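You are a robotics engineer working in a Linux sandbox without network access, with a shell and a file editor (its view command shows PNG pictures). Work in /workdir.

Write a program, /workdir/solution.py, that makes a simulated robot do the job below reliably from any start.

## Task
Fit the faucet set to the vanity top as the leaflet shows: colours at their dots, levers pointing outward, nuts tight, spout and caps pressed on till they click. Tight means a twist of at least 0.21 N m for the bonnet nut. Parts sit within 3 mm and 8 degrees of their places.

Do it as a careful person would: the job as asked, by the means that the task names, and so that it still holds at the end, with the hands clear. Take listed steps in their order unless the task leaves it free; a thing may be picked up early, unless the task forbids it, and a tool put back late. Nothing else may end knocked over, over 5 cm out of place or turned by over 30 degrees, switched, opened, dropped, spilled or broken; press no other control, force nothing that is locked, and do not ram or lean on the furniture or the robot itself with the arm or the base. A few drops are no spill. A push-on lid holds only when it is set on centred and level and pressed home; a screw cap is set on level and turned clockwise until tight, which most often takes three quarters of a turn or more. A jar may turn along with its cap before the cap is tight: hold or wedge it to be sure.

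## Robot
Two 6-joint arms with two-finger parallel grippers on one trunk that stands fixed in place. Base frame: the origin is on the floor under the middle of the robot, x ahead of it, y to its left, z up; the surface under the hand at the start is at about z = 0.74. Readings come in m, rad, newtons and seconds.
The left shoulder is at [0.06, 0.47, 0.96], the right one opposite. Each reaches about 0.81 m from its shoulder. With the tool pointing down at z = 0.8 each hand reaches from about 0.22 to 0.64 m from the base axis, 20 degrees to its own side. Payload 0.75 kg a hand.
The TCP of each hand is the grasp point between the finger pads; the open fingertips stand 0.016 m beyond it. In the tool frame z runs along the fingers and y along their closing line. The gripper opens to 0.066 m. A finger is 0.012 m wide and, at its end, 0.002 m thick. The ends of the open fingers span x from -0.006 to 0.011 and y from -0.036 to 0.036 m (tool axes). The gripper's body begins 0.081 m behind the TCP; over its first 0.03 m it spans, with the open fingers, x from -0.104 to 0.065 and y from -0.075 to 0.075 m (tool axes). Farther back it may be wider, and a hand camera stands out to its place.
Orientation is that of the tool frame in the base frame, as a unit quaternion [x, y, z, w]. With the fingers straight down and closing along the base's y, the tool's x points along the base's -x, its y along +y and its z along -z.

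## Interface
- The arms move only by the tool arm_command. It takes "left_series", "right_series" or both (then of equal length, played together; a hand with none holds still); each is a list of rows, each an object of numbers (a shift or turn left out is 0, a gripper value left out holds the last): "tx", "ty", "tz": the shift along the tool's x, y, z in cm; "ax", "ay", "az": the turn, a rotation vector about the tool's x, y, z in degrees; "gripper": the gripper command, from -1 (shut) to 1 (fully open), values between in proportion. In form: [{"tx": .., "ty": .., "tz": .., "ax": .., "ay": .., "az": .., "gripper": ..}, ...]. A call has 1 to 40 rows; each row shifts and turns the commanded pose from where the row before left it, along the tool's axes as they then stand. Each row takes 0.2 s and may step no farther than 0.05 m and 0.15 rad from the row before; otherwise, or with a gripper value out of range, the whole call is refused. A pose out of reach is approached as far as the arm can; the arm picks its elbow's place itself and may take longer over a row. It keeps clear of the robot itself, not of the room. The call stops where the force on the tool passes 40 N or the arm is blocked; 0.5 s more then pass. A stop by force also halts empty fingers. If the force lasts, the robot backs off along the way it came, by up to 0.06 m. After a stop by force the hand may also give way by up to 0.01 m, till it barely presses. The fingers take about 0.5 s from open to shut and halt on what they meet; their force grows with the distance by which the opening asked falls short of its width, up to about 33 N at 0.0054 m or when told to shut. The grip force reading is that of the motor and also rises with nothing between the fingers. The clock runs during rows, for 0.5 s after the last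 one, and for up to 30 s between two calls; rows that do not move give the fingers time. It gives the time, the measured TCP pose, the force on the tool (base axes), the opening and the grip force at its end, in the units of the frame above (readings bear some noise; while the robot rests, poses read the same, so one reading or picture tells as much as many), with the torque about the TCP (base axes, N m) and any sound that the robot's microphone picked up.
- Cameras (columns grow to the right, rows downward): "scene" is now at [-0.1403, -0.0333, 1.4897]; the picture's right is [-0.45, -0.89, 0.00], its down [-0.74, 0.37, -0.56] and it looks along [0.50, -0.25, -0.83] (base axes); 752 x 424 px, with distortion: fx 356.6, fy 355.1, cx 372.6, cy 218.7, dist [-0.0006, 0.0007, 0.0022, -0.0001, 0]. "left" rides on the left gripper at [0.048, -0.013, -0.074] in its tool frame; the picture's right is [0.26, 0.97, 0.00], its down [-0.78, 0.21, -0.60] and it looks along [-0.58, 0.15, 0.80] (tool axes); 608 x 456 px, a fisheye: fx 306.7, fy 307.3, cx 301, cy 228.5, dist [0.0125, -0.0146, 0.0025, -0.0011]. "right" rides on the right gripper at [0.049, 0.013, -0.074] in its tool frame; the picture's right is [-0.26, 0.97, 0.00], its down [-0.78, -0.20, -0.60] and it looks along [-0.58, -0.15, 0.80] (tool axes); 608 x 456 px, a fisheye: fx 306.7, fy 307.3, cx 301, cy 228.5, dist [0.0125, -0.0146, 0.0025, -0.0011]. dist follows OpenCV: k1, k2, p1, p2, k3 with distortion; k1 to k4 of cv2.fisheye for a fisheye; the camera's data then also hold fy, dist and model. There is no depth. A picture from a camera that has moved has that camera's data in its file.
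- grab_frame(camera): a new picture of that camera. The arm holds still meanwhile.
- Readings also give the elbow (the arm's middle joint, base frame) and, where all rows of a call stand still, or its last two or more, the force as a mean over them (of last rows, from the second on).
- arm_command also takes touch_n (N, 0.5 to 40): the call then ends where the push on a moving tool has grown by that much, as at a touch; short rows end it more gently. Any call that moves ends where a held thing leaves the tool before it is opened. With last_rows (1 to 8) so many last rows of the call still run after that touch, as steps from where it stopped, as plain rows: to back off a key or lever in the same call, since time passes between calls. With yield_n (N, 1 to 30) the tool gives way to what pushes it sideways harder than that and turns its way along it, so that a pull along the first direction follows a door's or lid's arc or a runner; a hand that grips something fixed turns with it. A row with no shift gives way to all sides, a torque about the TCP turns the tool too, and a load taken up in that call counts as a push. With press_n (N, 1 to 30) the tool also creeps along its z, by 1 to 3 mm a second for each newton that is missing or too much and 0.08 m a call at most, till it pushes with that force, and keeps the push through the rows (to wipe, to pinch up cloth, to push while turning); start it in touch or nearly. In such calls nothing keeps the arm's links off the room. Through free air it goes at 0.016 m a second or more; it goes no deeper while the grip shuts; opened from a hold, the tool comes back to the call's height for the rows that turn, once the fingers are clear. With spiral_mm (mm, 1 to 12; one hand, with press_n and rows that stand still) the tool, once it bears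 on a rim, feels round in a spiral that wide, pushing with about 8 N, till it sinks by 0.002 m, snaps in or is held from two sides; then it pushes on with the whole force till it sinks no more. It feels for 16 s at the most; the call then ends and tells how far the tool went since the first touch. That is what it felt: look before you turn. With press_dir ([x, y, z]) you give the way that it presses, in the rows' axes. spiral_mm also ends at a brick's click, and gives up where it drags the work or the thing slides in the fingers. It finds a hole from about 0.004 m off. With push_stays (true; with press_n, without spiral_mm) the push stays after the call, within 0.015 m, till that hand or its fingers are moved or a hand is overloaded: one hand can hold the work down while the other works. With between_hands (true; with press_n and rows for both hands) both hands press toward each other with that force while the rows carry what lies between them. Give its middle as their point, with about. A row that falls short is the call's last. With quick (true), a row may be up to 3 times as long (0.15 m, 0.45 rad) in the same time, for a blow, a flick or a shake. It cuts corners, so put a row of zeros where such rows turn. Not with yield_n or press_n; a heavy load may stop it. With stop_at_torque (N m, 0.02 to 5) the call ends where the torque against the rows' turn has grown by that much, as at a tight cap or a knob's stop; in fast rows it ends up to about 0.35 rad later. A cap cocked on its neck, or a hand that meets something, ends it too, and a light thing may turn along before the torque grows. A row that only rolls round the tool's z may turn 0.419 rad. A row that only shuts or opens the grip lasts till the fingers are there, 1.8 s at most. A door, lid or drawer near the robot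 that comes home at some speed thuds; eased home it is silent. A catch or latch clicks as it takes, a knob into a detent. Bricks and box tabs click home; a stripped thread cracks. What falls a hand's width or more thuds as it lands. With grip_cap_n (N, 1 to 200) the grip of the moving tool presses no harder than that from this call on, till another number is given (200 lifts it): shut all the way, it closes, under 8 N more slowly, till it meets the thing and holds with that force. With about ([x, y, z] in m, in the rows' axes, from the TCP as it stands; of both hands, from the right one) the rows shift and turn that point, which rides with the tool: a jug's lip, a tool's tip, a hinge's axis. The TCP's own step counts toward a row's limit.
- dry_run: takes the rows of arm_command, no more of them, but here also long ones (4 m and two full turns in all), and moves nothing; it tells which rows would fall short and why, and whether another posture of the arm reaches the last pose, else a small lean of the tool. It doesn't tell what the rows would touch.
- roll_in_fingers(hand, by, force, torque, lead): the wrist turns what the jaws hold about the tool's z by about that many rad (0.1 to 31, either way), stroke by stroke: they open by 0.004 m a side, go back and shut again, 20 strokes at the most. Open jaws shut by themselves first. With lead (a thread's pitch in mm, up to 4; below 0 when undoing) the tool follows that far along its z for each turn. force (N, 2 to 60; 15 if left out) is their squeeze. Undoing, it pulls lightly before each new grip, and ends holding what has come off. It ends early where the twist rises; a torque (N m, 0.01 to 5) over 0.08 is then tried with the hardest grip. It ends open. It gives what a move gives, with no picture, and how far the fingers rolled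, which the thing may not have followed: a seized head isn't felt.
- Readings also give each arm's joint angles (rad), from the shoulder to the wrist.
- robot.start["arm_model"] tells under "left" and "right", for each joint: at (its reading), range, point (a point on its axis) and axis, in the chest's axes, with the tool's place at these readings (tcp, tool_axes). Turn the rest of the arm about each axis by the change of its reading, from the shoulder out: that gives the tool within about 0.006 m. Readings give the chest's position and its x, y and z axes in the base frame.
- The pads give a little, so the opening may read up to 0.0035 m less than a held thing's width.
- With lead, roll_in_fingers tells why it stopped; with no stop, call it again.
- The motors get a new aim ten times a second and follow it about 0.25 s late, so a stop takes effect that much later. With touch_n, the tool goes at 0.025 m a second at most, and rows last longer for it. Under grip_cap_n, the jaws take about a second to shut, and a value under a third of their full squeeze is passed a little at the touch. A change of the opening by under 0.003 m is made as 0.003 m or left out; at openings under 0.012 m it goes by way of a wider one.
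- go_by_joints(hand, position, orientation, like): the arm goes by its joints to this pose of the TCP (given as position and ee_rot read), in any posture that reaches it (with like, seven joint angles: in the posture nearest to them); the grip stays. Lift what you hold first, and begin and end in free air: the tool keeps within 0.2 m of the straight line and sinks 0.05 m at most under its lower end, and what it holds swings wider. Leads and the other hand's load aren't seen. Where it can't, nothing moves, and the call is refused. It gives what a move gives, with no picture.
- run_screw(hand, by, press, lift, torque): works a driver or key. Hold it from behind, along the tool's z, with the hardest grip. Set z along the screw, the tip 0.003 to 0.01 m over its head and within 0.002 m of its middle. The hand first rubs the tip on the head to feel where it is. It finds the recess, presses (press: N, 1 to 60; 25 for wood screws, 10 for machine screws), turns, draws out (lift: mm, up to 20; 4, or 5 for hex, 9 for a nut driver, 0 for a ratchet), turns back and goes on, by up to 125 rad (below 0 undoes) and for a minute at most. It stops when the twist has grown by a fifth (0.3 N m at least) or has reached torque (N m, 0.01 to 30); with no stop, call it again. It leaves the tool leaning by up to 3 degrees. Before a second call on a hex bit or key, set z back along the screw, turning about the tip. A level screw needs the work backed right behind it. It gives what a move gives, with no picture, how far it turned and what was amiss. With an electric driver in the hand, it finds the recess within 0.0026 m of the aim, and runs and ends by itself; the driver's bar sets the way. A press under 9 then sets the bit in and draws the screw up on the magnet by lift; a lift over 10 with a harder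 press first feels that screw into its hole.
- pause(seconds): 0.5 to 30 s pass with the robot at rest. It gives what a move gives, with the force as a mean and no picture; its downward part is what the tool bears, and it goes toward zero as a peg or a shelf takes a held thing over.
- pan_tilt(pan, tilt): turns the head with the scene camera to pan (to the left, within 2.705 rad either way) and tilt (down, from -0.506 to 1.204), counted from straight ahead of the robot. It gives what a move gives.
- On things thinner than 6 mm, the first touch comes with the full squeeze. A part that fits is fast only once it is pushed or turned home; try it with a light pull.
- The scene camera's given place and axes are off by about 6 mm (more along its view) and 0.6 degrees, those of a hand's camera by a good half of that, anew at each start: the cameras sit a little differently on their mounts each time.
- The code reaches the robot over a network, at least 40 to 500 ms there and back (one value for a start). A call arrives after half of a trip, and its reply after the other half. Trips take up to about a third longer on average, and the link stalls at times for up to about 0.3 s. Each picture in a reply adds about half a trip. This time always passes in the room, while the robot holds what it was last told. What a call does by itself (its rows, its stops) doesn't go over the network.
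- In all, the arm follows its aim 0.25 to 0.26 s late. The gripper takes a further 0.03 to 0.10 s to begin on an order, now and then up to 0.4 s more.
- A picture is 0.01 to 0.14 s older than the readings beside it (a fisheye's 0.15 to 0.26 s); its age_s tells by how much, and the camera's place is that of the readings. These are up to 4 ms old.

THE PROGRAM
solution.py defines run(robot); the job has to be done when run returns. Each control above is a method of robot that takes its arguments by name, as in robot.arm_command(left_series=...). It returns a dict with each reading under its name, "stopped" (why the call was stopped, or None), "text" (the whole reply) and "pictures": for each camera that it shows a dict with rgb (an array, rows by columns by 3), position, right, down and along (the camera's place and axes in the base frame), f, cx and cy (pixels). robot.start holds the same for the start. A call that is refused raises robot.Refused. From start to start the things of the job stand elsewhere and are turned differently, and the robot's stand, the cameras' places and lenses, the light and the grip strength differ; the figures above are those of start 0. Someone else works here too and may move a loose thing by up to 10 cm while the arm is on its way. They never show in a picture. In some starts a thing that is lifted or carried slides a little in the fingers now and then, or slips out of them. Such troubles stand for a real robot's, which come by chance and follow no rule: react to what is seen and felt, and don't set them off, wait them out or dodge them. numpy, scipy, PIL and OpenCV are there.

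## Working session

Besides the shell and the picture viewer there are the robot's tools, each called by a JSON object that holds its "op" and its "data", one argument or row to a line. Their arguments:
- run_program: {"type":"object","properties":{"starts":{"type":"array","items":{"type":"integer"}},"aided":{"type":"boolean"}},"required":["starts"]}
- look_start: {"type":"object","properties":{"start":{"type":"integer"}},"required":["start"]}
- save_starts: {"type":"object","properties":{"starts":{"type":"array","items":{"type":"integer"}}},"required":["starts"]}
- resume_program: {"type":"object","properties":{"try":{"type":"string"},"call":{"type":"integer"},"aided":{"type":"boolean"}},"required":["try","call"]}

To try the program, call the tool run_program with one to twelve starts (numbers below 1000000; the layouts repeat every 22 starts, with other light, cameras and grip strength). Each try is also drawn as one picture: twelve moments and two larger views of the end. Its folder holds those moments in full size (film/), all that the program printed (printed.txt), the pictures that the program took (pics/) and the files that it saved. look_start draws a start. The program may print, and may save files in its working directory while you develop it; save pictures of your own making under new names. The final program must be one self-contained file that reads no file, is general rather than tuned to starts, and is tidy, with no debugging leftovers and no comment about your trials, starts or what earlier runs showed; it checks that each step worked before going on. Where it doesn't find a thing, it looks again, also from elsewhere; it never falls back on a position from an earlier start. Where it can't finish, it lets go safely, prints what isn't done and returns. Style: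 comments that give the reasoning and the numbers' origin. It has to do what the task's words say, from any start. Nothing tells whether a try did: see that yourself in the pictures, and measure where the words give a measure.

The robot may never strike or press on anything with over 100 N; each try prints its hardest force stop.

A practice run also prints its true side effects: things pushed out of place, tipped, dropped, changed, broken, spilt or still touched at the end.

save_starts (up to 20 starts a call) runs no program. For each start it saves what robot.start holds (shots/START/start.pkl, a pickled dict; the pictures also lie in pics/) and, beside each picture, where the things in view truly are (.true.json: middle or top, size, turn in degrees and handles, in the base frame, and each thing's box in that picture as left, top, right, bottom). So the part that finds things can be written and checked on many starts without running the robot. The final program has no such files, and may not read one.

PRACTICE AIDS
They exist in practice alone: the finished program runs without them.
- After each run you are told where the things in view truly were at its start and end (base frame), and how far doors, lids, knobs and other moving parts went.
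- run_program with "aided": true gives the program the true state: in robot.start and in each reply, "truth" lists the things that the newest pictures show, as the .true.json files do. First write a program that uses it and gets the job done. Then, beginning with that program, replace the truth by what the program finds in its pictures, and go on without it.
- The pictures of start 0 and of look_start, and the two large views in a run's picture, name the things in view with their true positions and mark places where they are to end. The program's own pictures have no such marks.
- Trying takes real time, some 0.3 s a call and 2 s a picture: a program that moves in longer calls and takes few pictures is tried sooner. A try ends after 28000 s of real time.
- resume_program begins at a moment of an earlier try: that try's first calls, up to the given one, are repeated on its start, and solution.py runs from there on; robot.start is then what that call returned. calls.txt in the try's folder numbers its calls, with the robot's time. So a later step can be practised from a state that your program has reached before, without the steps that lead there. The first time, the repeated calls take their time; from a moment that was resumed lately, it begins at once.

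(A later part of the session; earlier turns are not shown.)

```bash
cd /workdir && ls && wc -l src/*.py dev/*.py && cat solution.py
```

```text
dev
pics
runs
shots
solution.py
src
start0
    87 src/a_geom.py
   312 src/c_vision.py
   138 src/d_shapes.py
   287 src/e_arm.py
    47 src/f_room.py
   274 src/g_world.py
   128 src/k_plan.py
   285 src/m_job.py
    15 dev/a1.py
    18 dev/a10.py
     6 dev/a11.py
    40 dev/a2.py
    29 dev/a3.py
    16 dev/a4.py
    21 dev/a5.py
    36 dev/a6.py
    31 dev/a7.py
    11 dev/a8.py
    17 dev/a9.py
    20 dev/b1.py
    38 dev/b2.py
    11 dev/b3.py
    12 dev/b4.py
     7 dev/b5.py
    31 dev/b6.py
    24 dev/b7.py
    11 dev/b8.py
     9 dev/b9.py
    58 dev/ba.py
    31 dev/base.py
    23 dev/c1.py
    17 dev/c2.py
    20 dev/c3.py
    31 dev/cam.py
    11 dev/d1.py
     7 dev/d2.py
     9 dev/d3.py
     8 dev/d4.py
    13 dev/d5.py
     9 dev/d6.py
    14 dev/d7.py
    27 dev/kin.py
    66 dev/lib.py
    15 dev/mont.py
    28 dev/rec.py
    46 dev/tr.py
     5 dev/v0.py
    37 dev/v1.py
  2436 total
exec(open('/workdir/dev/lib.py').read());exec(open('/workdir/dev/tr.py').read())
def done(job,part,end):
    a=job.right;a.open();v=a.look();job.scene.sight_vanity(v);sh=job.scene.exposed(part);m=v.fit(sh,end,spread(.0015,.002,.05,1e-5 if part.kind.round else .1),reaches=(5,3,2,1.5,1.2));print('  done %.2f'%m.score,f1((m.pose.p-end.p)*1000),f1(end.twist_to(m.pose)[3:]/DEG),truth_near(end.p));keep(v,[(sh,m.pose)],'done')
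    save_state(job,'done_%d.pkl'%TR['r'].n)
HOOK.update(down=lambda *a:0,done=done)
def run(robot):
    robot,st=begin(robot)
    try:
        job=Job(robot);job.survey();TR['go']=1;print(len(job.scene.parts),'parts',job.scene.vanity.pose.p);save_state(job,'done_%d.pkl'%robot.n)
        for step in STEPS: job.fit(*step)
    except Exception: trace('fail');traceback.print_exc(limit=-2,file=sys.stdout)
```

```bash
cd /workdir && cat src/a_geom.py src/c_vision.py
```

```text
import itertools
import re

import cv2
import numpy as np
from scipy.linalg import block_diag
from scipy.spatial.transform import Rotation

MM = 0.001
DEG = np.pi / 180
EYE = np.eye(3)
X, Y, Z = EYE


# ---------------------------------------------------------------- geometry

def unit(v):
    v = np.asarray(v, float)
    return v / np.maximum(np.linalg.norm(v, axis=-1, keepdims=True), 1e-12)


def norm(v):
    return np.linalg.norm(v, axis=-1)


def turn(vector):
    """Rotation matrix of a rotation vector."""
    return cv2.Rodrigues(np.array(vector, float))[0]


def turn_of(matrix):
    return Rotation.from_matrix(matrix).as_rotvec()


def swing(a, b):
    """The shortest rotation that takes direction a to direction b."""
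    axis = np.cross(a, b)
    return turn(unit(axis) * np.arctan2(norm(axis), np.dot(a, b)))


def heading(v):
    return np.arctan2(v[1], v[0])


def wrap(angle):
    return (angle + np.pi) % (2 * np.pi) - np.pi


class Pose:
    """A rigid placement; calling it carries points out of its frame."""

    def __init__(self, p=(0, 0, 0), R=EYE):
        self.p, self.R = np.array(p, float), np.array(R, float)

    def __call__(self, points):
        return np.asarray(points, float) @ self.R.T + self.p

    def __matmul__(self, other):
        return Pose(self(other.p), self.R @ other.R)

    @property
    def inv(self):
        return Pose(-self.p @ self.R, self.R.T)

    @property
    def axis(self):
        return self.R[:, 2]

    def shifted(self, by):
        return Pose(self.p + by, self.R)

    def turned(self, R, about=None):
        about = self.p if about is None else about
        return Pose(about + R @ (self.p - about), R @ self.R)

    def nudged(self, twist):
        """Shifted by twist[:3] and turned by twist[3:], both in its own axes."""
        return self @ Pose(twist[:3], turn(twist[3:]))

    def twist_to(self, other):
        step = self.inv @ other
        return np.r_[step.p, turn_of(step.R)]


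def hand_axes(yaw, tilt=0.0, lean=0.0):
    """Tool axes with the fingers down, tilted toward the heading yaw and leant to its left."""
    return turn(Z * yaw) @ turn(Y * (np.pi - tilt)) @ turn(X * -lean)
# ---------------------------------------------------------------- outlines

def circle(radius, height, angles):
    """Points and tangents of a level circle round the z axis."""
    c, s = np.cos(angles), np.sin(angles)
    return np.c_[radius * c, radius * s, height + 0 * c], np.c_[-s, c, 0 * c]


def joined(outlines):
    return tuple(np.concatenate(column) for column in zip(*outlines))


class Lathe:
    """A solid of revolution, given by its section: (radius, height) in mm, anticlockwise."""
    CELL = 0.2 * MM

    def __init__(self, *section):
        self.section = np.array(section, float) * MM
        self.radius, self.top = self.section.max(0)
        self.bottom = self.section[:, 1].min()
        self.sides = np.roll(self.section, -1, 0) - self.section
        self.normals = unit(self.sides[:, ::-1] * [1, -1])
        cells = np.round((self.section - [0, self.bottom]) / self.CELL).astype(np.int32) + [0, 2]
        solid = np.zeros(cells.max(0)[::-1] + 3, np.uint8)
        cv2.fillPoly(solid, [cells.astype(np.int32)], 1)
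        self.solid = cv2.erode(solid, np.ones((3, 3), np.uint8)).astype(bool)

    def hides(self, points, eye):
        """Which points are behind this solid, seen from the eye."""
        size = np.hypot(self.radius, (self.top - self.bottom) / 2) + MM
        hidden = norm(np.cross(Z * (self.top + self.bottom) / 2 - eye, unit(points - eye))) < size
        steps = np.r_[0.6:12:0.8, 12:130:1.8] * MM
        along = points[hidden, None] + unit(eye - points[hidden])[:, None] * steps[:, None]
        rows = np.clip((along[..., 2] - self.bottom) / self.CELL + 2.5, 0, len(self.solid) - 1)
        columns = np.minimum(norm(along[..., :2]) / self.CELL + 0.5, self.solid.shape[1] - 1)
        hidden[hidden] = self.solid[rows.astype(int), columns.astype(int)].any(1)
        return hidden

    def outline(self, eye, spacing):
        """Points and tangents of the rims and flanks that show as edges from the eye."""
        away, bearing = max(norm(eye[:2]), 1e-6), heading(eye)
        pieces = []
        for i, (r, h) in enumerate(self.section):
            before, after = self.normals[i - 1], self.normals[i]
            if r > 0:
                angles = np.linspace(0, 2 * np.pi, max(10, int(6.3 * r / spacing)), endpoint=False)
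                sight = np.c_[away * np.cos(angles) - r, np.full(len(angles), eye[2] - h)]
                front, back = sight @ before > 0, sight @ after > 0
                # A bend of under 40 degrees shows only where it is the silhouette.
                shown = (front | back) if before @ after < np.cos(40 * DEG) else front != back
                pieces.append(circle(r, h, angles[shown] + bearing))
            if abs(after[0]) > 0.05 and r + self.sides[i, 0] / 2 > 0:
                grazing = (r - after[1] * (eye[2] - h) / after[0]) / away
                for angle in np.arccos(grazing) * np.array([1, -1]) if abs(grazing) < 1 else ():
                    plane = np.array([[np.cos(angle + bearing), np.sin(angle + bearing), 0], Z])
                    start, side = self.section[i] @ plane, self.sides[i] @ plane
                    count = round(norm(np.cross(side, unit(eye - start))) / spacing)
                    shares = (np.arange(count)[:, None] + 0.5) / max(count, 1)
                    pieces.append((start + shares * side, np.tile(unit(side), (count, 1))))
        points, tangents = joined(pieces)
        shown = ~self.hides(points, eye)
        return points[shown], tangents[shown]

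    def hull(self):
        angles = np.arange(16) * np.pi / 8
        return np.concatenate([circle(r, h, angles)[0] for r, h in self.section])


class Wire:
    """Fixed edges: points with their tangents."""

    def __init__(self, *pieces):
        self.points, self.tangents = joined(pieces)

    def outline(self, eye, spacing):
        return self.points, self.tangents

    def hull(self):
        return self.points


def line(a, b, count):
    return np.linspace(a, b, count), np.tile(unit(np.subtract(b, a)), (count, 1))


class Slab:
    """A flat top with rounded edges, which show sharply only on the sides away from the eye."""

    def __init__(self, corners):
        self.sides = list(zip(corners, np.roll(corners, -1, 0)))

    def hull(self):
        return np.array([corner * [1, 1, level] for corner, _ in self.sides for level in (0, 1)])

    def outline(self, eye, spacing):
        return joined(line(0.95 * a + 0.05 * b, 0.05 * a + 0.95 * b, 20)
                      for a, b in self.sides if np.cross(unit(b - a), eye - a)[2] > 0.01)


class Tube:
    """A bent round bar, given by points (x, y, z, radius) of its middle line in mm."""

    def __init__(self, *knots):
        self.knots = np.array(knots, float) * MM
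        self.way = np.r_[0, np.cumsum(norm(np.diff(self.knots[:, :3], axis=0)))]

    def stations(self, spacing):
        way = np.linspace(0, self.way[-1], max(3, int(self.way[-1] / spacing)))
        return np.transpose([np.interp(way, self.way, column) for column in self.knots.T])

    def hides(self, points, eye):
        stations = self.stations(3 * MM)
        rays, middle = unit(points - eye), stations[:, :3] - eye
        along = rays @ middle.T
        inside = (stations[:, 3] - 0.5 * MM) ** 2 - (norm(middle) ** 2 - along ** 2)
        return ((inside > 0) & (along - np.sqrt(abs(inside)) < norm(points - eye)[:, None])).any(1)

    def outline(self, eye, spacing):
        stations = self.stations(2 * spacing)
        middle = stations[:, :3]
        tangents = unit(np.gradient(middle, axis=0))
        across = np.cross(tangents, unit(eye - middle))
        shown = norm(across) > 0.4
        flanks = [middle + sign * stations[:, 3:] * unit(across) for sign in (1, -1)]
        return joined((flank[shown], tangents[shown]) for flank in flanks)

    def hull(self):
        return np.concatenate([self.knots[:, :3] + way * self.knots[:, 3:] for way in (*EYE, *-EYE)])


class Group:
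    """Shapes, each with its offset; the solids among them hide the rest."""

    def __init__(self, *members):
        self.members = [(shape, np.array(offset, float)) for shape, offset in members]

    def outline(self, eye, spacing):
        pieces = []
        for index, (shape, offset) in enumerate(self.members):
            points, tangents = shape.outline(eye - offset, spacing)
            points = points + offset
            for other, (solid, place) in enumerate(self.members):
                if other != index and hasattr(solid, 'hides'):
                    shown = ~solid.hides(points - place, eye - place)
                    points, tangents = points[shown], tangents[shown]
            pieces.append((points, tangents))
        return joined(pieces)

    def hides(self, points, eye):
        return np.any([solid.hides(points - place, eye - place)
                       for solid, place in self.members if hasattr(solid, 'hides')], 0)

    def hull(self):
        return np.concatenate([shape.hull() + offset for shape, offset in self.members])


class Exposed:
    """What shows of a shape that is sunk in up to some height and stands among other solids,
    which are given with their poses in its frame."""

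    def __init__(self, shape, height, solids=()):
        self.shape, self.height, self.solids = shape, height, solids

    def outline(self, eye, spacing):
        points, tangents = self.shape.outline(eye, spacing)
        shown = points[:, 2] > self.height
        for solid, pose in self.solids:
            shown[shown] = ~solid.hides(pose.inv(points[shown]), pose.inv(eye))
        return points[shown], tangents[shown]


# ---------------------------------------------------------------- pictures

class Match:
    """A shape laid over a picture: its pose, the share of its outline that lies on edges,
    the share that is in view, and the information (inverse covariance) on its twist."""

    def __init__(self, pose, score=0.0, seen=0.0, information=np.zeros((6, 6))):
        self.pose, self.score, self.seen, self.information = pose, score, seen, information


class View:
    """A picture of a hand's fisheye, with the pose of the camera."""

    def __init__(self, picture, camera=None):
        self.camera = camera
        self.focal = np.array([picture['f'], picture['fy']])
        self.centre = np.array([picture['cx'], picture['cy']])
        self.angles = np.linspace(0, 1.5, 400)
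        self.radii = self.angles * np.polyval(np.r_[picture['dist'][::-1], 1], self.angles ** 2)
        # Blur mixes light, not grey values, so edges lie true in the squared picture.
        light = cv2.GaussianBlur(picture['rgb'].astype(np.float32) ** 2, (0, 0), 0.7)
        self.rgb = np.sqrt(light).astype(np.uint8)
        # Brightness and two colour differences; colour counts more, as shadows don't change it.
        mixed = light @ np.float32([[1 / 3, 1 / 3, 1 / 3], [0.8, 0, -0.8], [-0.5, 1, -0.5]]).T
        to_grey = 0.5 / np.sqrt(cv2.GaussianBlur(mixed[..., 0], (0, 0), 5) + 400)[..., None]
        # The slopes are in 32nds of a grey value per pixel.
        self.slopes = [np.int16(cv2.Scharr(mixed, -1, *order) * to_grey) for order in ((1, 0), (0, 1))]
        self.grain = max(20, float(np.median(norm(self.slopes[0][20:200:2, 100:500:2]))))
        self.clear = np.zeros(self.rgb.shape[:2], np.uint8)
        cv2.circle(self.clear, tuple(self.centre.astype(int)), 332, 1, -1)   # the lens's image circle
        self.clear[:3] = self.clear[-3:] = self.clear[:, :3] = self.clear[:, -3:] = 0

    @property
    def pose(self):
        return self.camera

    def project(self, points):
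        local = self.pose.inv(points)
        angle = np.arctan2(norm(local[..., :2]), local[..., 2])
        radius = np.interp(angle, self.angles, self.radii)
        return self.centre + self.focal * unit(local[..., :2]) * radius[..., None]

    def rays(self, pixels):
        flat = (np.asarray(pixels, float) - self.centre) / self.focal
        angle = np.interp(norm(flat), self.radii, self.angles)[..., None]
        return np.concatenate([unit(flat) * np.sin(angle), np.cos(angle)], -1) @ self.pose.R.T

    def on_level(self, pixels, height):
        rays = self.rays(pixels)
        return self.pose.p + rays * (height - self.pose.p[2]) / np.minimum(rays[..., 2:], -1e-3)

    @staticmethod
    def sample(image, pixels, how=cv2.INTER_LINEAR):
        flat = np.asarray(pixels, np.float32).reshape(-1, 2)
        count = len(flat)
        flat = np.resize(flat, (count // 1000 + 1, 1000, 2))   # remap takes no very long rows
        values = cv2.remap(image, flat, None, how).reshape(-1, *image.shape[2:])
        return values[:count].reshape(*pixels.shape[:-1], *image.shape[2:])

    def shows(self, pixels):
        return self.sample(self.clear, pixels, cv2.INTER_NEAREST) > 0

    def cover(self, points, margin=3):
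        """Marks what lies behind the convex hull of these points as not seen."""
        hull = cv2.convexHull(np.round(self.project(points)).astype(np.int32))
        cv2.fillConvexPoly(self.clear, hull, 0)
        cv2.polylines(self.clear, [hull], True, 0, 2 * margin)

    def outline(self, shape, pose, pixels_apart=2.5):
        """The shape's edge points (in its own frame), their pixels and the normals there."""
        eye = pose.inv(self.pose.p)
        points, tangents = shape.outline(eye, pixels_apart * norm(eye) / self.focal[0])
        pixels = self.project(pose(points))
        along = unit(self.project(pose(points + 0.1 * MM * tangents)) - pixels)
        return points, pixels, along[:, ::-1] * [1, -1]

    def contrast(self, pixels, normals):
        """How steeply the picture changes across an edge, less how it changes along it."""
        dx, dy = (self.sample(slope, pixels) for slope in self.slopes)
        nx, ny = normals[..., :1].astype(np.float32), normals[..., 1:].astype(np.float32)
        across = norm(dx * nx + dy * ny)
        return across, np.maximum(across - norm(dx * ny - dy * nx), 0)

    def edgeness(self, contrast):
        """From 0 for grain to 1 for a clear edge, so that no glint outweighs a whole rim."""
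        return contrast ** 2 / (contrast ** 2 + (2.5 * self.grain) ** 2)

    def slide(self, shape, pose, shifts):
        """Tries all the shifts (in the picture's frame); gives the pose with the best edges."""
        points, _, normals = self.outline(shape, pose, 3.5)
        every = max(1, len(points) // 120)
        pixels = self.project(pose(points[::every]) + shifts[:, None])
        shown = self.shows(pixels)
        edges = self.edgeness(self.contrast(pixels, normals[::every])[1]) * shown
        scores = edges.sum(1) / (shown.sum(1) + 0.2 * shown.shape[1] + 1)
        return pose.shifted(shifts[scores.argmax()])

    def fit(self, shape, pose, doubt, prior=None, reaches=(3, 2, 1.5, 1.2)):
        """Pulls the outline onto the nearest edges. The doubt is the covariance of the twist
        from the prior pose; the reaches tell how many pixels each round searches."""
        prior, stiffness = prior or pose, np.linalg.inv(doubt)
        for reach in reaches:
            points, pixels, normals = self.outline(shape, pose)
            shown = self.shows(pixels)
            if shown.sum() < 8:
                return Match(pose)
            points, pixels, normals = points[shown], pixels[shown], normals[shown]
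            steps = np.arange(-np.ceil(2 * reach), np.ceil(2 * reach) + 0.1, 0.5)
            across, contrast = self.contrast(pixels[:, None] + steps[:, None] * normals[:, None],
                                             normals[:, None])
            low, mid, high = across[:, :-4], across[:, 2:-2], across[:, 4:]
            peak = (mid >= across[:, 1:-3]) & (mid > across[:, 3:-1])
            offsets = steps[2:-2] + np.clip((high - low) / np.maximum(4 * mid - 2 * low - 2 * high, 1e-6),
                                            -0.5, 0.5)
            strength = peak * self.edgeness(contrast[:, 2:-2])
            appeal = strength * np.sqrt(mid) * np.exp(-0.5 * (offsets / reach) ** 2)
            best = np.arange(len(points)), appeal.argmax(1)
            offsets, strength = offsets[best], strength[best]
            weights = strength / (1 + (2 * offsets / reach) ** 2)
            slopes = np.transpose([((self.project(pose.nudged(step)(points)) - pixels) * normals).sum(1)
                                   for step in np.eye(6) * 1e-5]) / 1e-5
            # Neighbouring edge points share their errors, so each counts as good to a pixel only.
            information = slopes.T @ (slopes * weights[:, None])
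            pull = slopes.T @ (weights * offsets) + stiffness @ pose.twist_to(prior)
            twist = np.linalg.solve(information + stiffness, pull)
            pose = pose.nudged(twist)
        score = np.mean(strength * np.exp(-0.5 * (offsets - slopes @ twist) ** 2))
        return Match(pose, score, shown.mean(), information)


def grid(reach, step, u=X, v=Y):
    """Shifts that fill a disc in the plane of u and v."""
    ticks = np.arange(-int(reach / step), int(reach / step) + 1) * step
    a, b = (m.ravel() for m in np.meshgrid(ticks, ticks))
    inside = np.hypot(a, b) <= reach
    return a[inside, None] * u + b[inside, None] * v


def spread(level, height, tilt=1e-5, yaw=1e-5):
    """The covariance of a twist, from its standard deviations."""
    return np.diag([level, level, height, tilt, tilt, yaw]) ** 2
```

```bash
cd /workdir && cat src/d_shapes.py src/f_room.py
```

```text
# ---------------------------------------------------------------- the things of the job

TABLE = 0.74
DECK = TABLE + 85 * MM
TIGHT = 0.21   # N m

# Places on the vanity top. Its frame has the origin at the foot of the spout's shank,
# x toward the back and y to the left.
SHANK = np.zeros(3)
VALVES = np.array([(0, 101.6, 0), (0, -101.6, 0)]) * MM
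DOTS = np.array([(-11, 152.3, 0), (-11, -152.3, 0)]) * MM
GUIDE = np.array([39, 0, 0]) * MM
DRAIN = np.array([-118.5, 0, -50]) * MM
CORNERS = np.array([(51.8, 210.4, -2.5), (-228, 210.4, -2.5), (-228, -210.4, -2.5), (51.8, -210.4, -2.5)]) * MM


def box(xs, ys, zs):
    return np.array(list(itertools.product(xs, ys, zs))) * MM


def oblong(length, width, height):
    return box((length / 2, -length / 2), (width / 2, -width / 2), [height])[[0, 2, 3, 1]]


def disc(radius, count):
    return circle(radius * MM, 0, np.arange(count) * 2 * np.pi / count)


def stub(bore, radius, height):
    return Lathe((bore, 0), (17.5, 0), (17.5, 2), (radius, 2), (radius, height), (bore, height))


DECK_MARKS = [(Slab(CORNERS), SHANK), (Wire(disc(8, 16)), DOTS[0]), (Wire(disc(8, 16)), DOTS[1])]
VANITY = Group(*DECK_MARKS, (Wire(disc(27, 36), disc(15.6, 24)), DRAIN), (stub(4.7, 7.75, 44), SHANK),
               (stub(8.8, 12, 28), VALVES[0]), (stub(8.8, 12, 28), VALVES[1]),
               (Lathe((5.5, 0), (6.7, 0), (6.7, 30), (5.5, 30)), GUIDE))

RIMS = [box(xs, ys, [0]) for xs, ys in (((-66, 52), (-210, 210)), ((-228, -171), (-210, 210)),
                                        ((-228, 52), (108, 210)), ((-228, 52), (-210, -108)))]
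BASIN = box((-171, -66), (-108, 108), [-50])
# Room that is kept clear for the leaflet, which leans back behind the vanity, and the robot's stand.
LEAFLET = np.r_[box((135, 400), (-270, 270), [-85]), box((200, 400), (-270, 270), [250])]
STAND = box((-200, 175), (-750, 750), (740, 800))

CLOTH, BLACK, GREY, WHITE, WOOD, BRASS, RED, BLUE = (1 << bit for bit in range(8))


def band(radius, height):
    return disc(radius, 12)[0] + Z * height * MM


class Kind:
    """A sort of part. Its origin is on its axis, at its foot. The looks are pairs of colours
    and of the points on and beside it that have them."""

    def __init__(self, name, shape, looks, round_=True, holds=()):
        self.name, self.shape, self.round, self.holds = name, shape, round_, holds
        self.looks = looks + [(kind.looks[-1][0], seat(kind.looks[-1][1])) for kind, seat in holds]
        self.points = shape.hull()
        self.top = self.points[:, 2].max()


# The sections are measured in close-ups of the parts.
CARTRIDGE_SHAPE = Lathe((0, 0), (8, 0), (8, 22), (10.5, 22), (10.5, 25.5), (6.5, 25.5), (6.5, 44.5), (4.4, 44.5),
                        (4.4, 72), (0, 72))
CAP_SHAPE = Lathe((0, 0), (9, 0), (9, 11.3), (7.1, 13.3), (0, 13.3))
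CARTRIDGES = [Kind(f'{name} cartridge', CARTRIDGE_SHAPE, [(colour, band(3, 36))])
              for name, colour in (('red', RED), ('blue', BLUE))]
CAPS = [Kind(f'{name} cap', CAP_SHAPE, [(colour, band(4, 9)), (CLOTH, band(20, 0))])
        for name, colour in (('red', RED), ('blue', BLUE))]
NUT = Kind('bonnet nut', Lathe((12.5, 0), (16.1, 0), (16.1, 17.6), (7, 17.9), (7, 16), (12.5, 16)),
           [(BRASS, band(11, 15)), (CLOTH, band(28, 0))])
RING = Kind('base ring', Lathe((18.4, 0), (26.4, 0), (26.4, 7.6), (18.4, 7.6)),
            [(BLACK, band(22.5, 6)), (CLOTH, band(8, 0)), (CLOTH, band(36, 0))])
SLEEVE = Kind('seal sleeve', Lathe((8.8, 0), (12.1, 0), (12.1, 17), (8.8, 17)),
              [(WHITE, band(10.5, 15)), (CLOTH, band(24, 0))])
BELL = Kind('handle bell', Lathe((22, 0), (25.6, 0), (25.6, 8.9), (23.3, 11), (21.5, 16), (20, 28), (17.7, 35),
                                 (13.8, 40), (11.8, 44), (11.8, 46), (6.8, 46), (6.8, 41), (17, 28)),
            [(GREY | WHITE, band(9.5, 45)), (BLACK | CLOTH, band(2, 45)), (CLOTH, band(38, 0))])
STOPPER = Kind('drain stopper', Lathe((0, 0), (14.8, 0), (14.8, 18.6), (6.8, 18.6), (6.8, 30.4), (17.5, 30.4),
                                      (17.5, 33.1), (19, 33.1), (19, 42.4), (16.6, 44.9), (0, 44.9)),
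               [(GREY | WHITE, band(13, 45)), (GREY | WHITE, band(2, 45)), (CLOTH, band(38, 0))])
PIN = Kind('lift pin', Lathe((0, 0), (2.45, 0), (2.45, 74), (6.5, 74), (6.5, 86.2), (4.5, 88.2), (0, 88.2)),
           [(GREY | WHITE, band(2, 81))])
LEVER = Kind('lever', Group((Lathe((4.5, 0), (11.8, 0), (11.7, 15.8), (4.5, 15.8)), SHANK),
                            (Tube((13, 0, 11, 4.6), (30, 0, 10.6, 5.1), (50, 0, 11.4, 5.2), (67, 0, 8.5, 5.7)), SHANK)),
             [(GREY | WHITE, band(8, 15)), (GREY | WHITE, box(range(20, 70, 5), [0], [12]))], round_=False)
SPOUT = Kind('spout', Group((Lathe((0, 0), (25.3, 0), (25.3, 1.5), (20.3, 8), (18.4, 16), (16.3, 35), (13.5, 60),
                                   (12.5, 83), (9, 90), (4, 93), (0, 93.5)), SHANK),
                            (Tube(*[(45.8 * (1 - np.cos(a)), 0, 83 + 45.8 * np.sin(a), 12.5 - 0.7 * a)
                                    for a in np.linspace(0, 150, 11) * DEG]), SHANK)),
             [(GREY | WHITE, box(range(25, 70, 5), [0], [126]))], round_=False)
# The holders, and where on them the parts come.
BLOCK = Kind('drilled block', Slab(oblong(180, 60, 28)), [(WOOD, box(range(-80, 81, 20), (-22, 22), [27]))],
             round_=False, holds=[(kind, Pose((x * MM, 0, 6 * MM)))
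                                  for kind, x in ((CARTRIDGES[0], -60), (PIN, 0), (CARTRIDGES[1], 60))])
BOARD = Kind('peg board', Slab(oblong(190, 140, 17.5)), [(WOOD, box(range(-84, 85, 21), (-60, 0, 60), [18]))],
             round_=False, holds=[(LEVER, Pose(np.array([-70, y, 18]) * MM)) for y in (-40, 40)]
             + [(SPOUT, Pose(np.array([60, 40, 18]) * MM, turn(-Z * np.pi / 2)))])


class Grip:
    """How a part is gripped: at what height and width (mm), with what squeeze (N), how far
    beyond the TCP (mm), and at which tilts of the hand (degrees)."""

    def __init__(self, height, width, force, depth, aside=0.0, tilts=(0, 8, -8, 16, -16, 24, -24, 32, -32, 40, 48)):
        self.point, self.width, self.force = np.array([aside, 0, height]) * MM, width * MM, force
        self.pad, self.tilts = np.array([4, 0, depth]) * MM, np.array(tilts) * DEG
        self.gape = min(self.width + 16 * MM, OPEN)

    def grasp(self, tilt, yaw):
        """The hand's pose in the frame of the part."""
        R = hand_axes(yaw, tilt)
        return Pose(self.point - R @ self.pad, R)


OPEN = 66 * MM
HARDEST = 200   # the grip cap that leaves the full squeeze
# Ring and sleeve are rubber and have to stay round. The spout hangs from its neck.
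GRIPS = {**dict.fromkeys(CARTRIDGES, Grip(39, 13, HARDEST, 10)), NUT: Grip(10, 32.2, HARDEST, 9),
         RING: Grip(4.5, 52.8, 3, 13), SLEEVE: Grip(11, 24.2, 6, 12), BELL: Grip(22, 42.5, 20, 10),
         LEVER: Grip(9, 23.6, HARDEST, 11), **dict.fromkeys(CAPS, Grip(8, 18, HARDEST, 12)),
         STOPPER: Grip(38, 38, 25, 12), PIN: Grip(80, 13, HARDEST, 9), SPOUT: Grip(109, 27, HARDEST, 2, aside=8.3)}
ROD_GRIP = Grip(40, 4.9, HARDEST, 7, tilts=(56, 62, 68))   # leaves the pin's knob free for the other hand


class Fit:
    """Heights (mm) of a part's foot over its place: when it is home, when it is only set on,
    when the close fit begins, and when it is clear of all that stands there."""

    def __init__(self, *heights):
        self.home, self.rest, self.gate, self.clear = np.array(heights) * MM


FITS = {**dict.fromkeys(CARTRIDGES, Fit(6, 6, 28, 28)), NUT: Fit(19, 24, 35, 79), RING: Fit(0, 0, 3, 79),
        SLEEVE: Fit(4.5, 4.5, 44, 44), BELL: Fit(8, 8, 10, 79), LEVER: Fit(54, 54, 79, 79),
        **dict.fromkeys(CAPS, Fit(70.3, 71.5, 79, 79)), STOPPER: Fit(-27.5, -27.5, 0, 0), PIN: Fit(0, 0, 30, 30),
        SPOUT: Fit(6, 7.5, 44, 44)}
# ---------------------------------------------------------------- room to move

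def filled(corners, spacing):
    """Points on the lines between all corners of a convex body."""
    return np.concatenate([np.linspace(a, b, int(norm(a - b) / spacing) + 2)
                           for a, b in itertools.combinations(corners, 2)])


# The hand behind its fingers: the fingers' rail, the camera, the housing opposite it, the wrist.
HAND_BODY = [box((-20, 20), (-75, 75), (-81, -111)), box((35, 65), (-28, 28), (-76, -105)),
             box((-104, -30), (-32, 32), (-100, -145)), box((-35, 35), (-35, 35), (-111, -240))]
BODY_POINTS = np.concatenate([filled(corners, 18 * MM) for corners in HAND_BODY])
FINGER_POINTS = np.r_[filled(np.r_[FINGER_BLADE, [(-6 * MM, 3 * MM, 6 * MM)]], 8 * MM), FINGER_ROOT]


def hand_points(opening):
    return np.concatenate([BODY_POINTS, *fingers(FINGER_POINTS, opening)])


class Terrain:
    """A map of how high things stand on and round the table."""
    CELL, CORNER, SIZE = 2 * MM, np.array([-0.2, -1.1]), (600, 900)

    def __init__(self, bodies):
        slices = []
        for points in bodies:
            levels = np.linspace(points[:, 2].min(), points[:, 2].max(), 16)
            slices += [(top, points[points[:, 2] >= foot - 1e-9]) for foot, top in zip(levels, levels[1:])]
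        self.heights = np.full(self.SIZE, TABLE, np.float32)
        for top, points in sorted(slices, key=lambda piece: piece[0]):
            cv2.fillConvexPoly(self.heights, cv2.convexHull(np.int32(np.c_[self.cells(points)[::-1]])), top)
        self.widened = {0: self.heights}

    def cells(self, points):
        cells = np.clip((points[..., :2] - self.CORNER) / self.CELL + 0.5, 0, np.subtract(self.SIZE, 1))
        return cells[..., 0].astype(int), cells[..., 1].astype(int)

    def height(self, points, margin=0):
        """The greatest height within the margin round each point."""
        if margin not in self.widened:
            size = 2 * round(margin / self.CELL) + 1
            brush = cv2.getStructuringElement(cv2.MORPH_ELLIPSE, (size, size))
            self.widened[margin] = cv2.dilate(self.heights, brush)
        return self.widened[margin][self.cells(points)]

    def headroom(self, points, margin):
        return (points[:, 2] - self.height(points, margin)).min()
```

```bash
cd /workdir && cat src/e_arm.py
```

```text
# ---------------------------------------------------------------- arms

class Trouble(Exception):
    """A step didn't work; it may be tried again."""


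ROW = 0.2   # seconds
# The joints act as springs with friction. How far each gives (rad per N m), and the torque at
# which it starts to move backward and forward, are measured in free air.
GIVE = np.array([0.008, 0.0064, 0.0052, 0.012, 0.012, 0.03])
FRICTION = np.array([[-0.3, -1.9, -1.35, -0.08, -0.3, -0.04], [0.3, 1.15, 1.35, 0.08, 0.3, 0.04]])
BEARING = GIVE * FRICTION[1] * [0, 1, 0, 0, 0, 0]   # the lead with which the hand is about to sink
PITCHING = np.array([0, 1, 1, 0, 1, 0], bool)   # the joints whose torque stands out from the noise
# How far the true arm may differ from its model: six joint zeros, two link lengths, and the
# twists of its foot and of its hand.
ARM_DOUBT = block_diag(np.diag(np.repeat([0.7, 2.2], 3) * DEG) ** 2, np.eye(2) * (2 * MM) ** 2,
                       spread(6 * MM, 2 * MM, 0.3 * DEG), spread(1 * MM, 1.5 * MM, 0.3 * DEG))
# Silhouette edges of a finger and corners of its blade and root, in mm in the tool frame with y
# counted from its gripping face; triangulated from the hand cameras at several openings.
FINGER_EDGES = (((-0.5, 0.0, 17.5), (-22.8, 6.1, -44.5), 24), ((9.0, 0.3, 16.1), (3.6, 0.1, 15.8), 6),
                ((8.7, 2.7, 15.9), (16.4, 18.4, -22.0), 24))
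FINGER_BLADE = np.array([(11, 0, 16), (1.5, 0, 16), (10, 2.5, 16), (22, 5.5, -38), (20, 24.5, -37),
                         (-25, 6.6, -51), (-25, 25, -51)]) * MM
FINGER_ROOT = np.array([(x, y, z) for y in (6.5, 25) for x, z in
                        ((22, -39), (27, -43), (28, -49), (21, -59), (20, -81), (-20, -81), (-25, -53))]) * MM


def fingers(points, opening):
    return [(points + Y * opening / 2) * [1, side, 1] for side in (1, -1)]


def about_y(angle):
    c, s = np.cos(angle), np.sin(angle)
    return np.array([[c, 0, s], [0, 1, 0], [-s, 0, c]])


def about_z(angle):
    c, s = np.cos(angle), np.sin(angle)
    return np.array([[c, -s, 0], [s, c, 0], [0, 0, 1]])


class Chain:
    """Kinematics of a turning foot, shoulder, elbow and three-axis wrist, with their errors."""

    def __init__(self, shoulder, lengths, crook, errors):
        self.zeros = errors[:6]
        self.upper, self.fore = lengths[:2] + errors[6:8]
        self.crook = crook
        self.foot = Pose(shoulder).nudged(errors[8:14])
        self.hand = Pose(Z * lengths[2]).nudged(errors[14:20])
        self.from_foot, self.from_hand = self.foot.inv, self.hand.inv

    def pose(self, joints):
        q = joints + self.zeros
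        plane = about_z(q[0])
        forearm = plane @ about_y(q[1] + q[2])
        wrist = plane @ about_y(q[1] + self.crook)[:, 2] * self.upper + forearm[:, 2] * self.fore
        return self.foot @ Pose(wrist, forearm @ about_z(q[3]) @ about_y(q[4]) @ about_z(q[5])) @ self.hand

    def joints(self, pose):
        """The elbow-up joint angles for a tool pose, or None if it is too far."""
        wrist = self.from_foot @ pose @ self.from_hand
        far = norm(wrist.p)
        if not 0.12 < far < self.upper + self.fore:
            return None
        slope = np.arccos(wrist.p[2] / far)
        upper = slope - np.arccos((far ** 2 + self.upper ** 2 - self.fore ** 2) / (2 * far * self.upper))
        fore = slope + np.arccos((far ** 2 + self.fore ** 2 - self.upper ** 2) / (2 * far * self.fore))
        R = (about_z(heading(wrist.p)) @ about_y(fore)).T @ wrist.R
        return np.array([heading(wrist.p), upper - self.crook, fore - upper + self.crook, heading(R[:, 2]),
                         np.arccos(np.clip(R[2, 2], -1, 1)), np.arctan2(R[2, 1], -R[2, 0])]) - self.zeros

    def jacobian(self, joints, point=(0, 0, 0)):
        """Shift of a point of the tool and turn of the tool, per turn of each joint."""
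        here = self.pose(joints)
        moved = [self.pose(joints + step) for step in np.eye(6) * 1e-5]
        return np.transpose([np.r_[m(point) - here(point), turn_of(m.R @ here.R.T)] for m in moved]) / 1e-5


def camera_of(picture):
    axes = Rotation.from_matrix(np.c_[picture['right'], picture['down'], picture['along']])
    return Pose(picture['position'], axes.as_matrix())


class Arm:
    """One arm with its hand and camera. Poses are true ones, as far as calibration knows them."""

    def __init__(self, robot, side):
        self.robot, self.side = robot, side
        model = robot.start['arm_model'][side]
        self.signs = np.ones(6) if side == 'right' else np.array([-1, 1, 1, -1, 1, -1])
        self.limits = np.delete(model['range'], 2, 0).T
        shoulder, elbow, wrist = np.array(model['point'])[[1, 3, 5]]
        self.shoulder = shoulder + robot.start['chest position']
        outward = about_z(self.signs[0] * model['at'][0])[:, 0]
        crook = np.arctan2((elbow - shoulder) @ outward, (elbow - shoulder)[2]) - model['at'][1]
        self.build = self.shoulder, norm([elbow - shoulder, wrist - elbow, model['tcp'] - wrist]), crook
        self.errors = np.zeros(len(ARM_DOUBT))
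        self.nominal = self.chain = Chain(*self.build, self.errors)
        self.drift = np.zeros(6)   # the way each joint was last driven, or 0 if that isn't known
        self.load = self.held = self.grip = None   # the part in hand, its pose there, and the grip on it
        self.heard = ''
        self.read(robot.start)
        self.mount = self.read_mount = self.pose.inv @ camera_of(robot.start['pictures'][side])

    def read(self, reply):
        self.reply = reply
        reading = {key[len(self.side) + 1:]: value for key, value in reply.items() if key.startswith(self.side)}
        # The joints and the turn read to about 0.6 mrad, the position to 0.08 mm: all are merged.
        q = np.delete(reading['joint angles'], 2) * self.signs
        pose, weights = self.nominal.pose(q), np.repeat([0.6 / 0.08, 1], 3)
        off = np.r_[reading['position'] - pose.p, turn_of(Rotation.from_quat(reading['ee_rot']).as_matrix() @ pose.R.T)]
        slopes = self.nominal.jacobian(q) * weights[:, None]
        self.q = q + np.linalg.solve(slopes.T @ slopes + np.eye(6), slopes.T @ (off * weights))
        self.force = np.array(reading.get('mean force', reading['force']))
        self.torque, self.opening = np.array(reading['ft_torque']), reading['gripper_width']
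        self.heard += ' '.join(re.findall('heard:.*', reply['text']))

    @property
    def pose(self):
        return self.chain.pose(self.q)

    def bearing(self, point):
        return heading(np.asarray(point) - self.shoulder)

    def reach(self, pose, margin=0.0):
        """Joint angles for the pose, if it keeps this far (rad) from stops and singular postures."""
        q = self.chain.joints(pose)
        if q is None or q[2] < self.chain.crook + 0.1 + 2 * margin or q[4] < 0.1 + margin:
            return None
        return q if np.all((q > self.limits[0] + 0.03 + margin) & (q < self.limits[1] - 0.03 - margin)) else None

    def effort(self):
        """What each motor exerts beyond gravity. The force reading is reckoned from just that."""
        axes = self.nominal.jacobian(self.q, self.nominal.from_hand.p)
        felt = -np.r_[self.force @ axes[:3, :3], self.torque @ axes[3:, 3:]]
        return np.where(PITCHING, felt, 0.7 * self.drift * FRICTION[1])

    def aim(self):
        """Where the motors aim. Against an obstacle they stiffen to over twice their free rate."""
        effort = self.effort()
        free = np.clip(effort, *1.7 * FRICTION)
        return self.q + GIVE * (free + 0.4 * (effort - free))

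    def push(self):
        """How hard the shoulder bears down at the hand, beyond its own friction."""
        return (self.effort()[1] - FRICTION[1, 1]) / norm((self.pose.p - self.shoulder)[:2])

    def send(self, rows, **options):
        for first in range(0, len(rows), 40):
            series = {self.side + '_series': rows[first:first + 40]}
            self.read(self.robot.arm_command(**series, **options))
            if self.reply['stopped']:
                break
        return self.reply['stopped']

    def drive(self, aims, rest=2, **options):
        """Takes the motors' aim through these joint angles; the first is where it stands now."""
        poses = [self.nominal.pose(aim) for aim in aims]
        rows = []
        for a, b in zip(poses, poses[1:]):
            twist = a.twist_to(b)
            count = int(max(norm(twist[:3]) / 0.048, norm(twist[3:]) / 0.145)) + 1
            for i in range(count):
                step = np.r_[twist[:3] @ turn(twist[3:] * i / count) * 100, twist[3:] / DEG] / count
                rows.append(dict(zip(('tx', 'ty', 'tz', 'ax', 'ay', 'az'), step.tolist())))
        stopped = self.send(rows + [{'tz': 0.0}] * rest, **options)
        if stopped and not options:
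            raise Trouble(f'the {self.side} hand was stopped: {stopped}')
        return stopped

    def follow(self, path, steady=False, **options):
        """Takes the joints along a path, each aim leading by what that joint's friction needs.
        In a steady move, a joint that goes on as before is taken to have its lead already."""
        effort, last, aims = np.clip(self.effort(), *1.7 * FRICTION), self.q, [self.aim()]
        kept = (aims[0] - last - GIVE * effort) * steady
        for q in path:
            way = np.sign(q - last) * (np.abs(q - last) > 0.0007)
            starts = (way != 0) & ((way != self.drift) | (not steady))
            effort = np.where(starts, np.where(way > 0, FRICTION[1], FRICTION[0]) * (0.7 if steady else 1), effort)
            last, self.drift = np.where(way, q, last), np.where(way, way, self.drift)
            aims.append(last + GIVE * effort + kept)
        return self.drive(aims, **options)

    def line(self, start, goal, speed):
        """Joint angles, a row apart, along a straight line."""
        twist = start.twist_to(goal)
        count = int(max(norm(twist[:3]) / (ROW * speed), norm(twist[3:]) / 0.1)) + 1
        path = [self.reach(start.nudged(twist * (i + 1) / count)) for i in range(count)]
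        if any(q is None for q in path):
            raise Trouble(f'the {self.side} hand cannot reach')
        return path

    def sweep(self, start, end, speed=0.17):
        """Joint angles, a row apart, with all joints turning evenly."""
        places = [self.chain.pose(q).p for q in np.linspace(start, end, 5)]
        count = int(max(norm(np.diff(places, axis=0)).sum() / (ROW * speed), norm((end - start)[3:]) / 0.125)) + 2
        return list(np.linspace(start, end, count)[1:])

    def move(self, goal, speed=0.08, **options):
        return self.follow(self.line(self.pose, goal, speed), **options)

    def veer(self, aside, point):
        """The turn of the joints that shifts a point of the tool aside. That is left to the
        wrist, which has far less friction than shoulder and elbow."""
        slopes = self.chain.jacobian(self.q, point)[:2] * [0, 0, 0, 1, 1, 0]
        return np.linalg.solve(slopes.T @ slopes + 0.003 * np.eye(6), slopes.T @ aside[:2])

    def inch(self, step, aside, point):
        path = self.line(self.pose, self.pose.shifted(step), 0.015)
        self.follow(path + self.veer(aside, point), steady=True)

    def bear(self, more, aside, point):
        """Adds so many newtons to a plumb push at a point of the tool. Aiming lower instead
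        would tip the hand, as the wrist would go on while the shoulder is held up."""
        aim, levers = self.aim(), self.chain.jacobian(self.q, point)[2]
        self.drive([aim, aim - 0.6 * GIVE * levers * more + self.veer(aside, point)], rest=1)

    def ease(self, goal, point):
        """Comes down to the goal from above, so that the friction stays the same, and steers a
        point of the tool onto its place."""
        for above in (12 * MM, 9 * MM):
            off = goal(point) - self.pose(point)
            if norm(off[:2]) > 2.5 * MM or off[2] < -above - 6 * MM or norm(self.pose.twist_to(goal)[3:]) > 1.2 * DEG:
                self.move(goal.shifted(Z * above))
        for _ in range(8):
            off = goal(point) - self.pose(point)
            trace('ease', self, off)
            if off[2] > -1 * MM or self.push() > 7:
                break
            self.inch(Z * max(off[2], -4 * MM), 0.7 * off, point)

    def relax(self):
        """Takes the strain out of the joints, so that the hand won't jump when it lets go."""
        self.drive([self.aim(), self.q + BEARING / 2])

    def open(self, opening=OPEN):
        self.send([{'gripper': float(min(2 * opening / OPEN - 1, 1))}] + [{'tz': 0.0}] * 2)

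    def shut(self, force):
        self.send([{'gripper': -1.0}] + [{'tz': 0.0}] * 3, grip_cap_n=float(force))

    def nudge(self, change):
        self.errors = self.errors + change
        self.chain = Chain(*self.build, self.errors)

    def snap(self):
        picture = self.robot.grab_frame(camera=self.side)['pictures'][self.side]
        return picture, self.nominal.joints(camera_of(picture) @ self.read_mount.inv), self.opening

    def find_mount(self, snaps):
        """Finds how the camera sits from where the fingers show. In the mean of several pictures
        they alone stay sharp."""
        picture, _, opening = snaps[0]
        mean = np.sqrt(np.mean([snap[0]['rgb'].astype(np.float32) ** 2 for snap in snaps], 0))
        view = View({**picture, 'rgb': mean}, self.mount)
        view.grain = 100
        edges = Wire(*[line(*ends, count) for a, b, count in FINGER_EDGES
                       for ends in fingers(np.array([a, b]) * MM, opening)])
        match = view.fit(edges, Pose(), spread(3 * MM, 3 * MM, 0.2 * DEG, 0.2 * DEG),
                         reaches=(20, 14, 10, 6, 4, 2, 1.5, 1.2))
        if match.score < 0.6:
            raise Trouble(f'the {self.side} camera does not show the fingers')
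        self.mount = match.pose.inv @ self.mount

    def look(self):
        return HandView(self, *self.snap())


class HandView(View):
    """A picture with the fingers masked, whose pose keeps up with the arm's calibration."""

    def __init__(self, arm, picture, q, opening):
        super().__init__(picture)
        self.arm, self.q, self.opening, self.chain = arm, q, opening, None
        for corners in fingers(FINGER_BLADE, opening) + fingers(FINGER_ROOT, opening):
            self.cover(self.hand(corners))

    @property
    def hand(self):
        return self.arm.chain.pose(self.q)

    @property
    def pose(self):
        if self.chain is not self.arm.chain:
            self.chain, self.camera = self.arm.chain, self.hand @ self.arm.mount
        return self.camera
```

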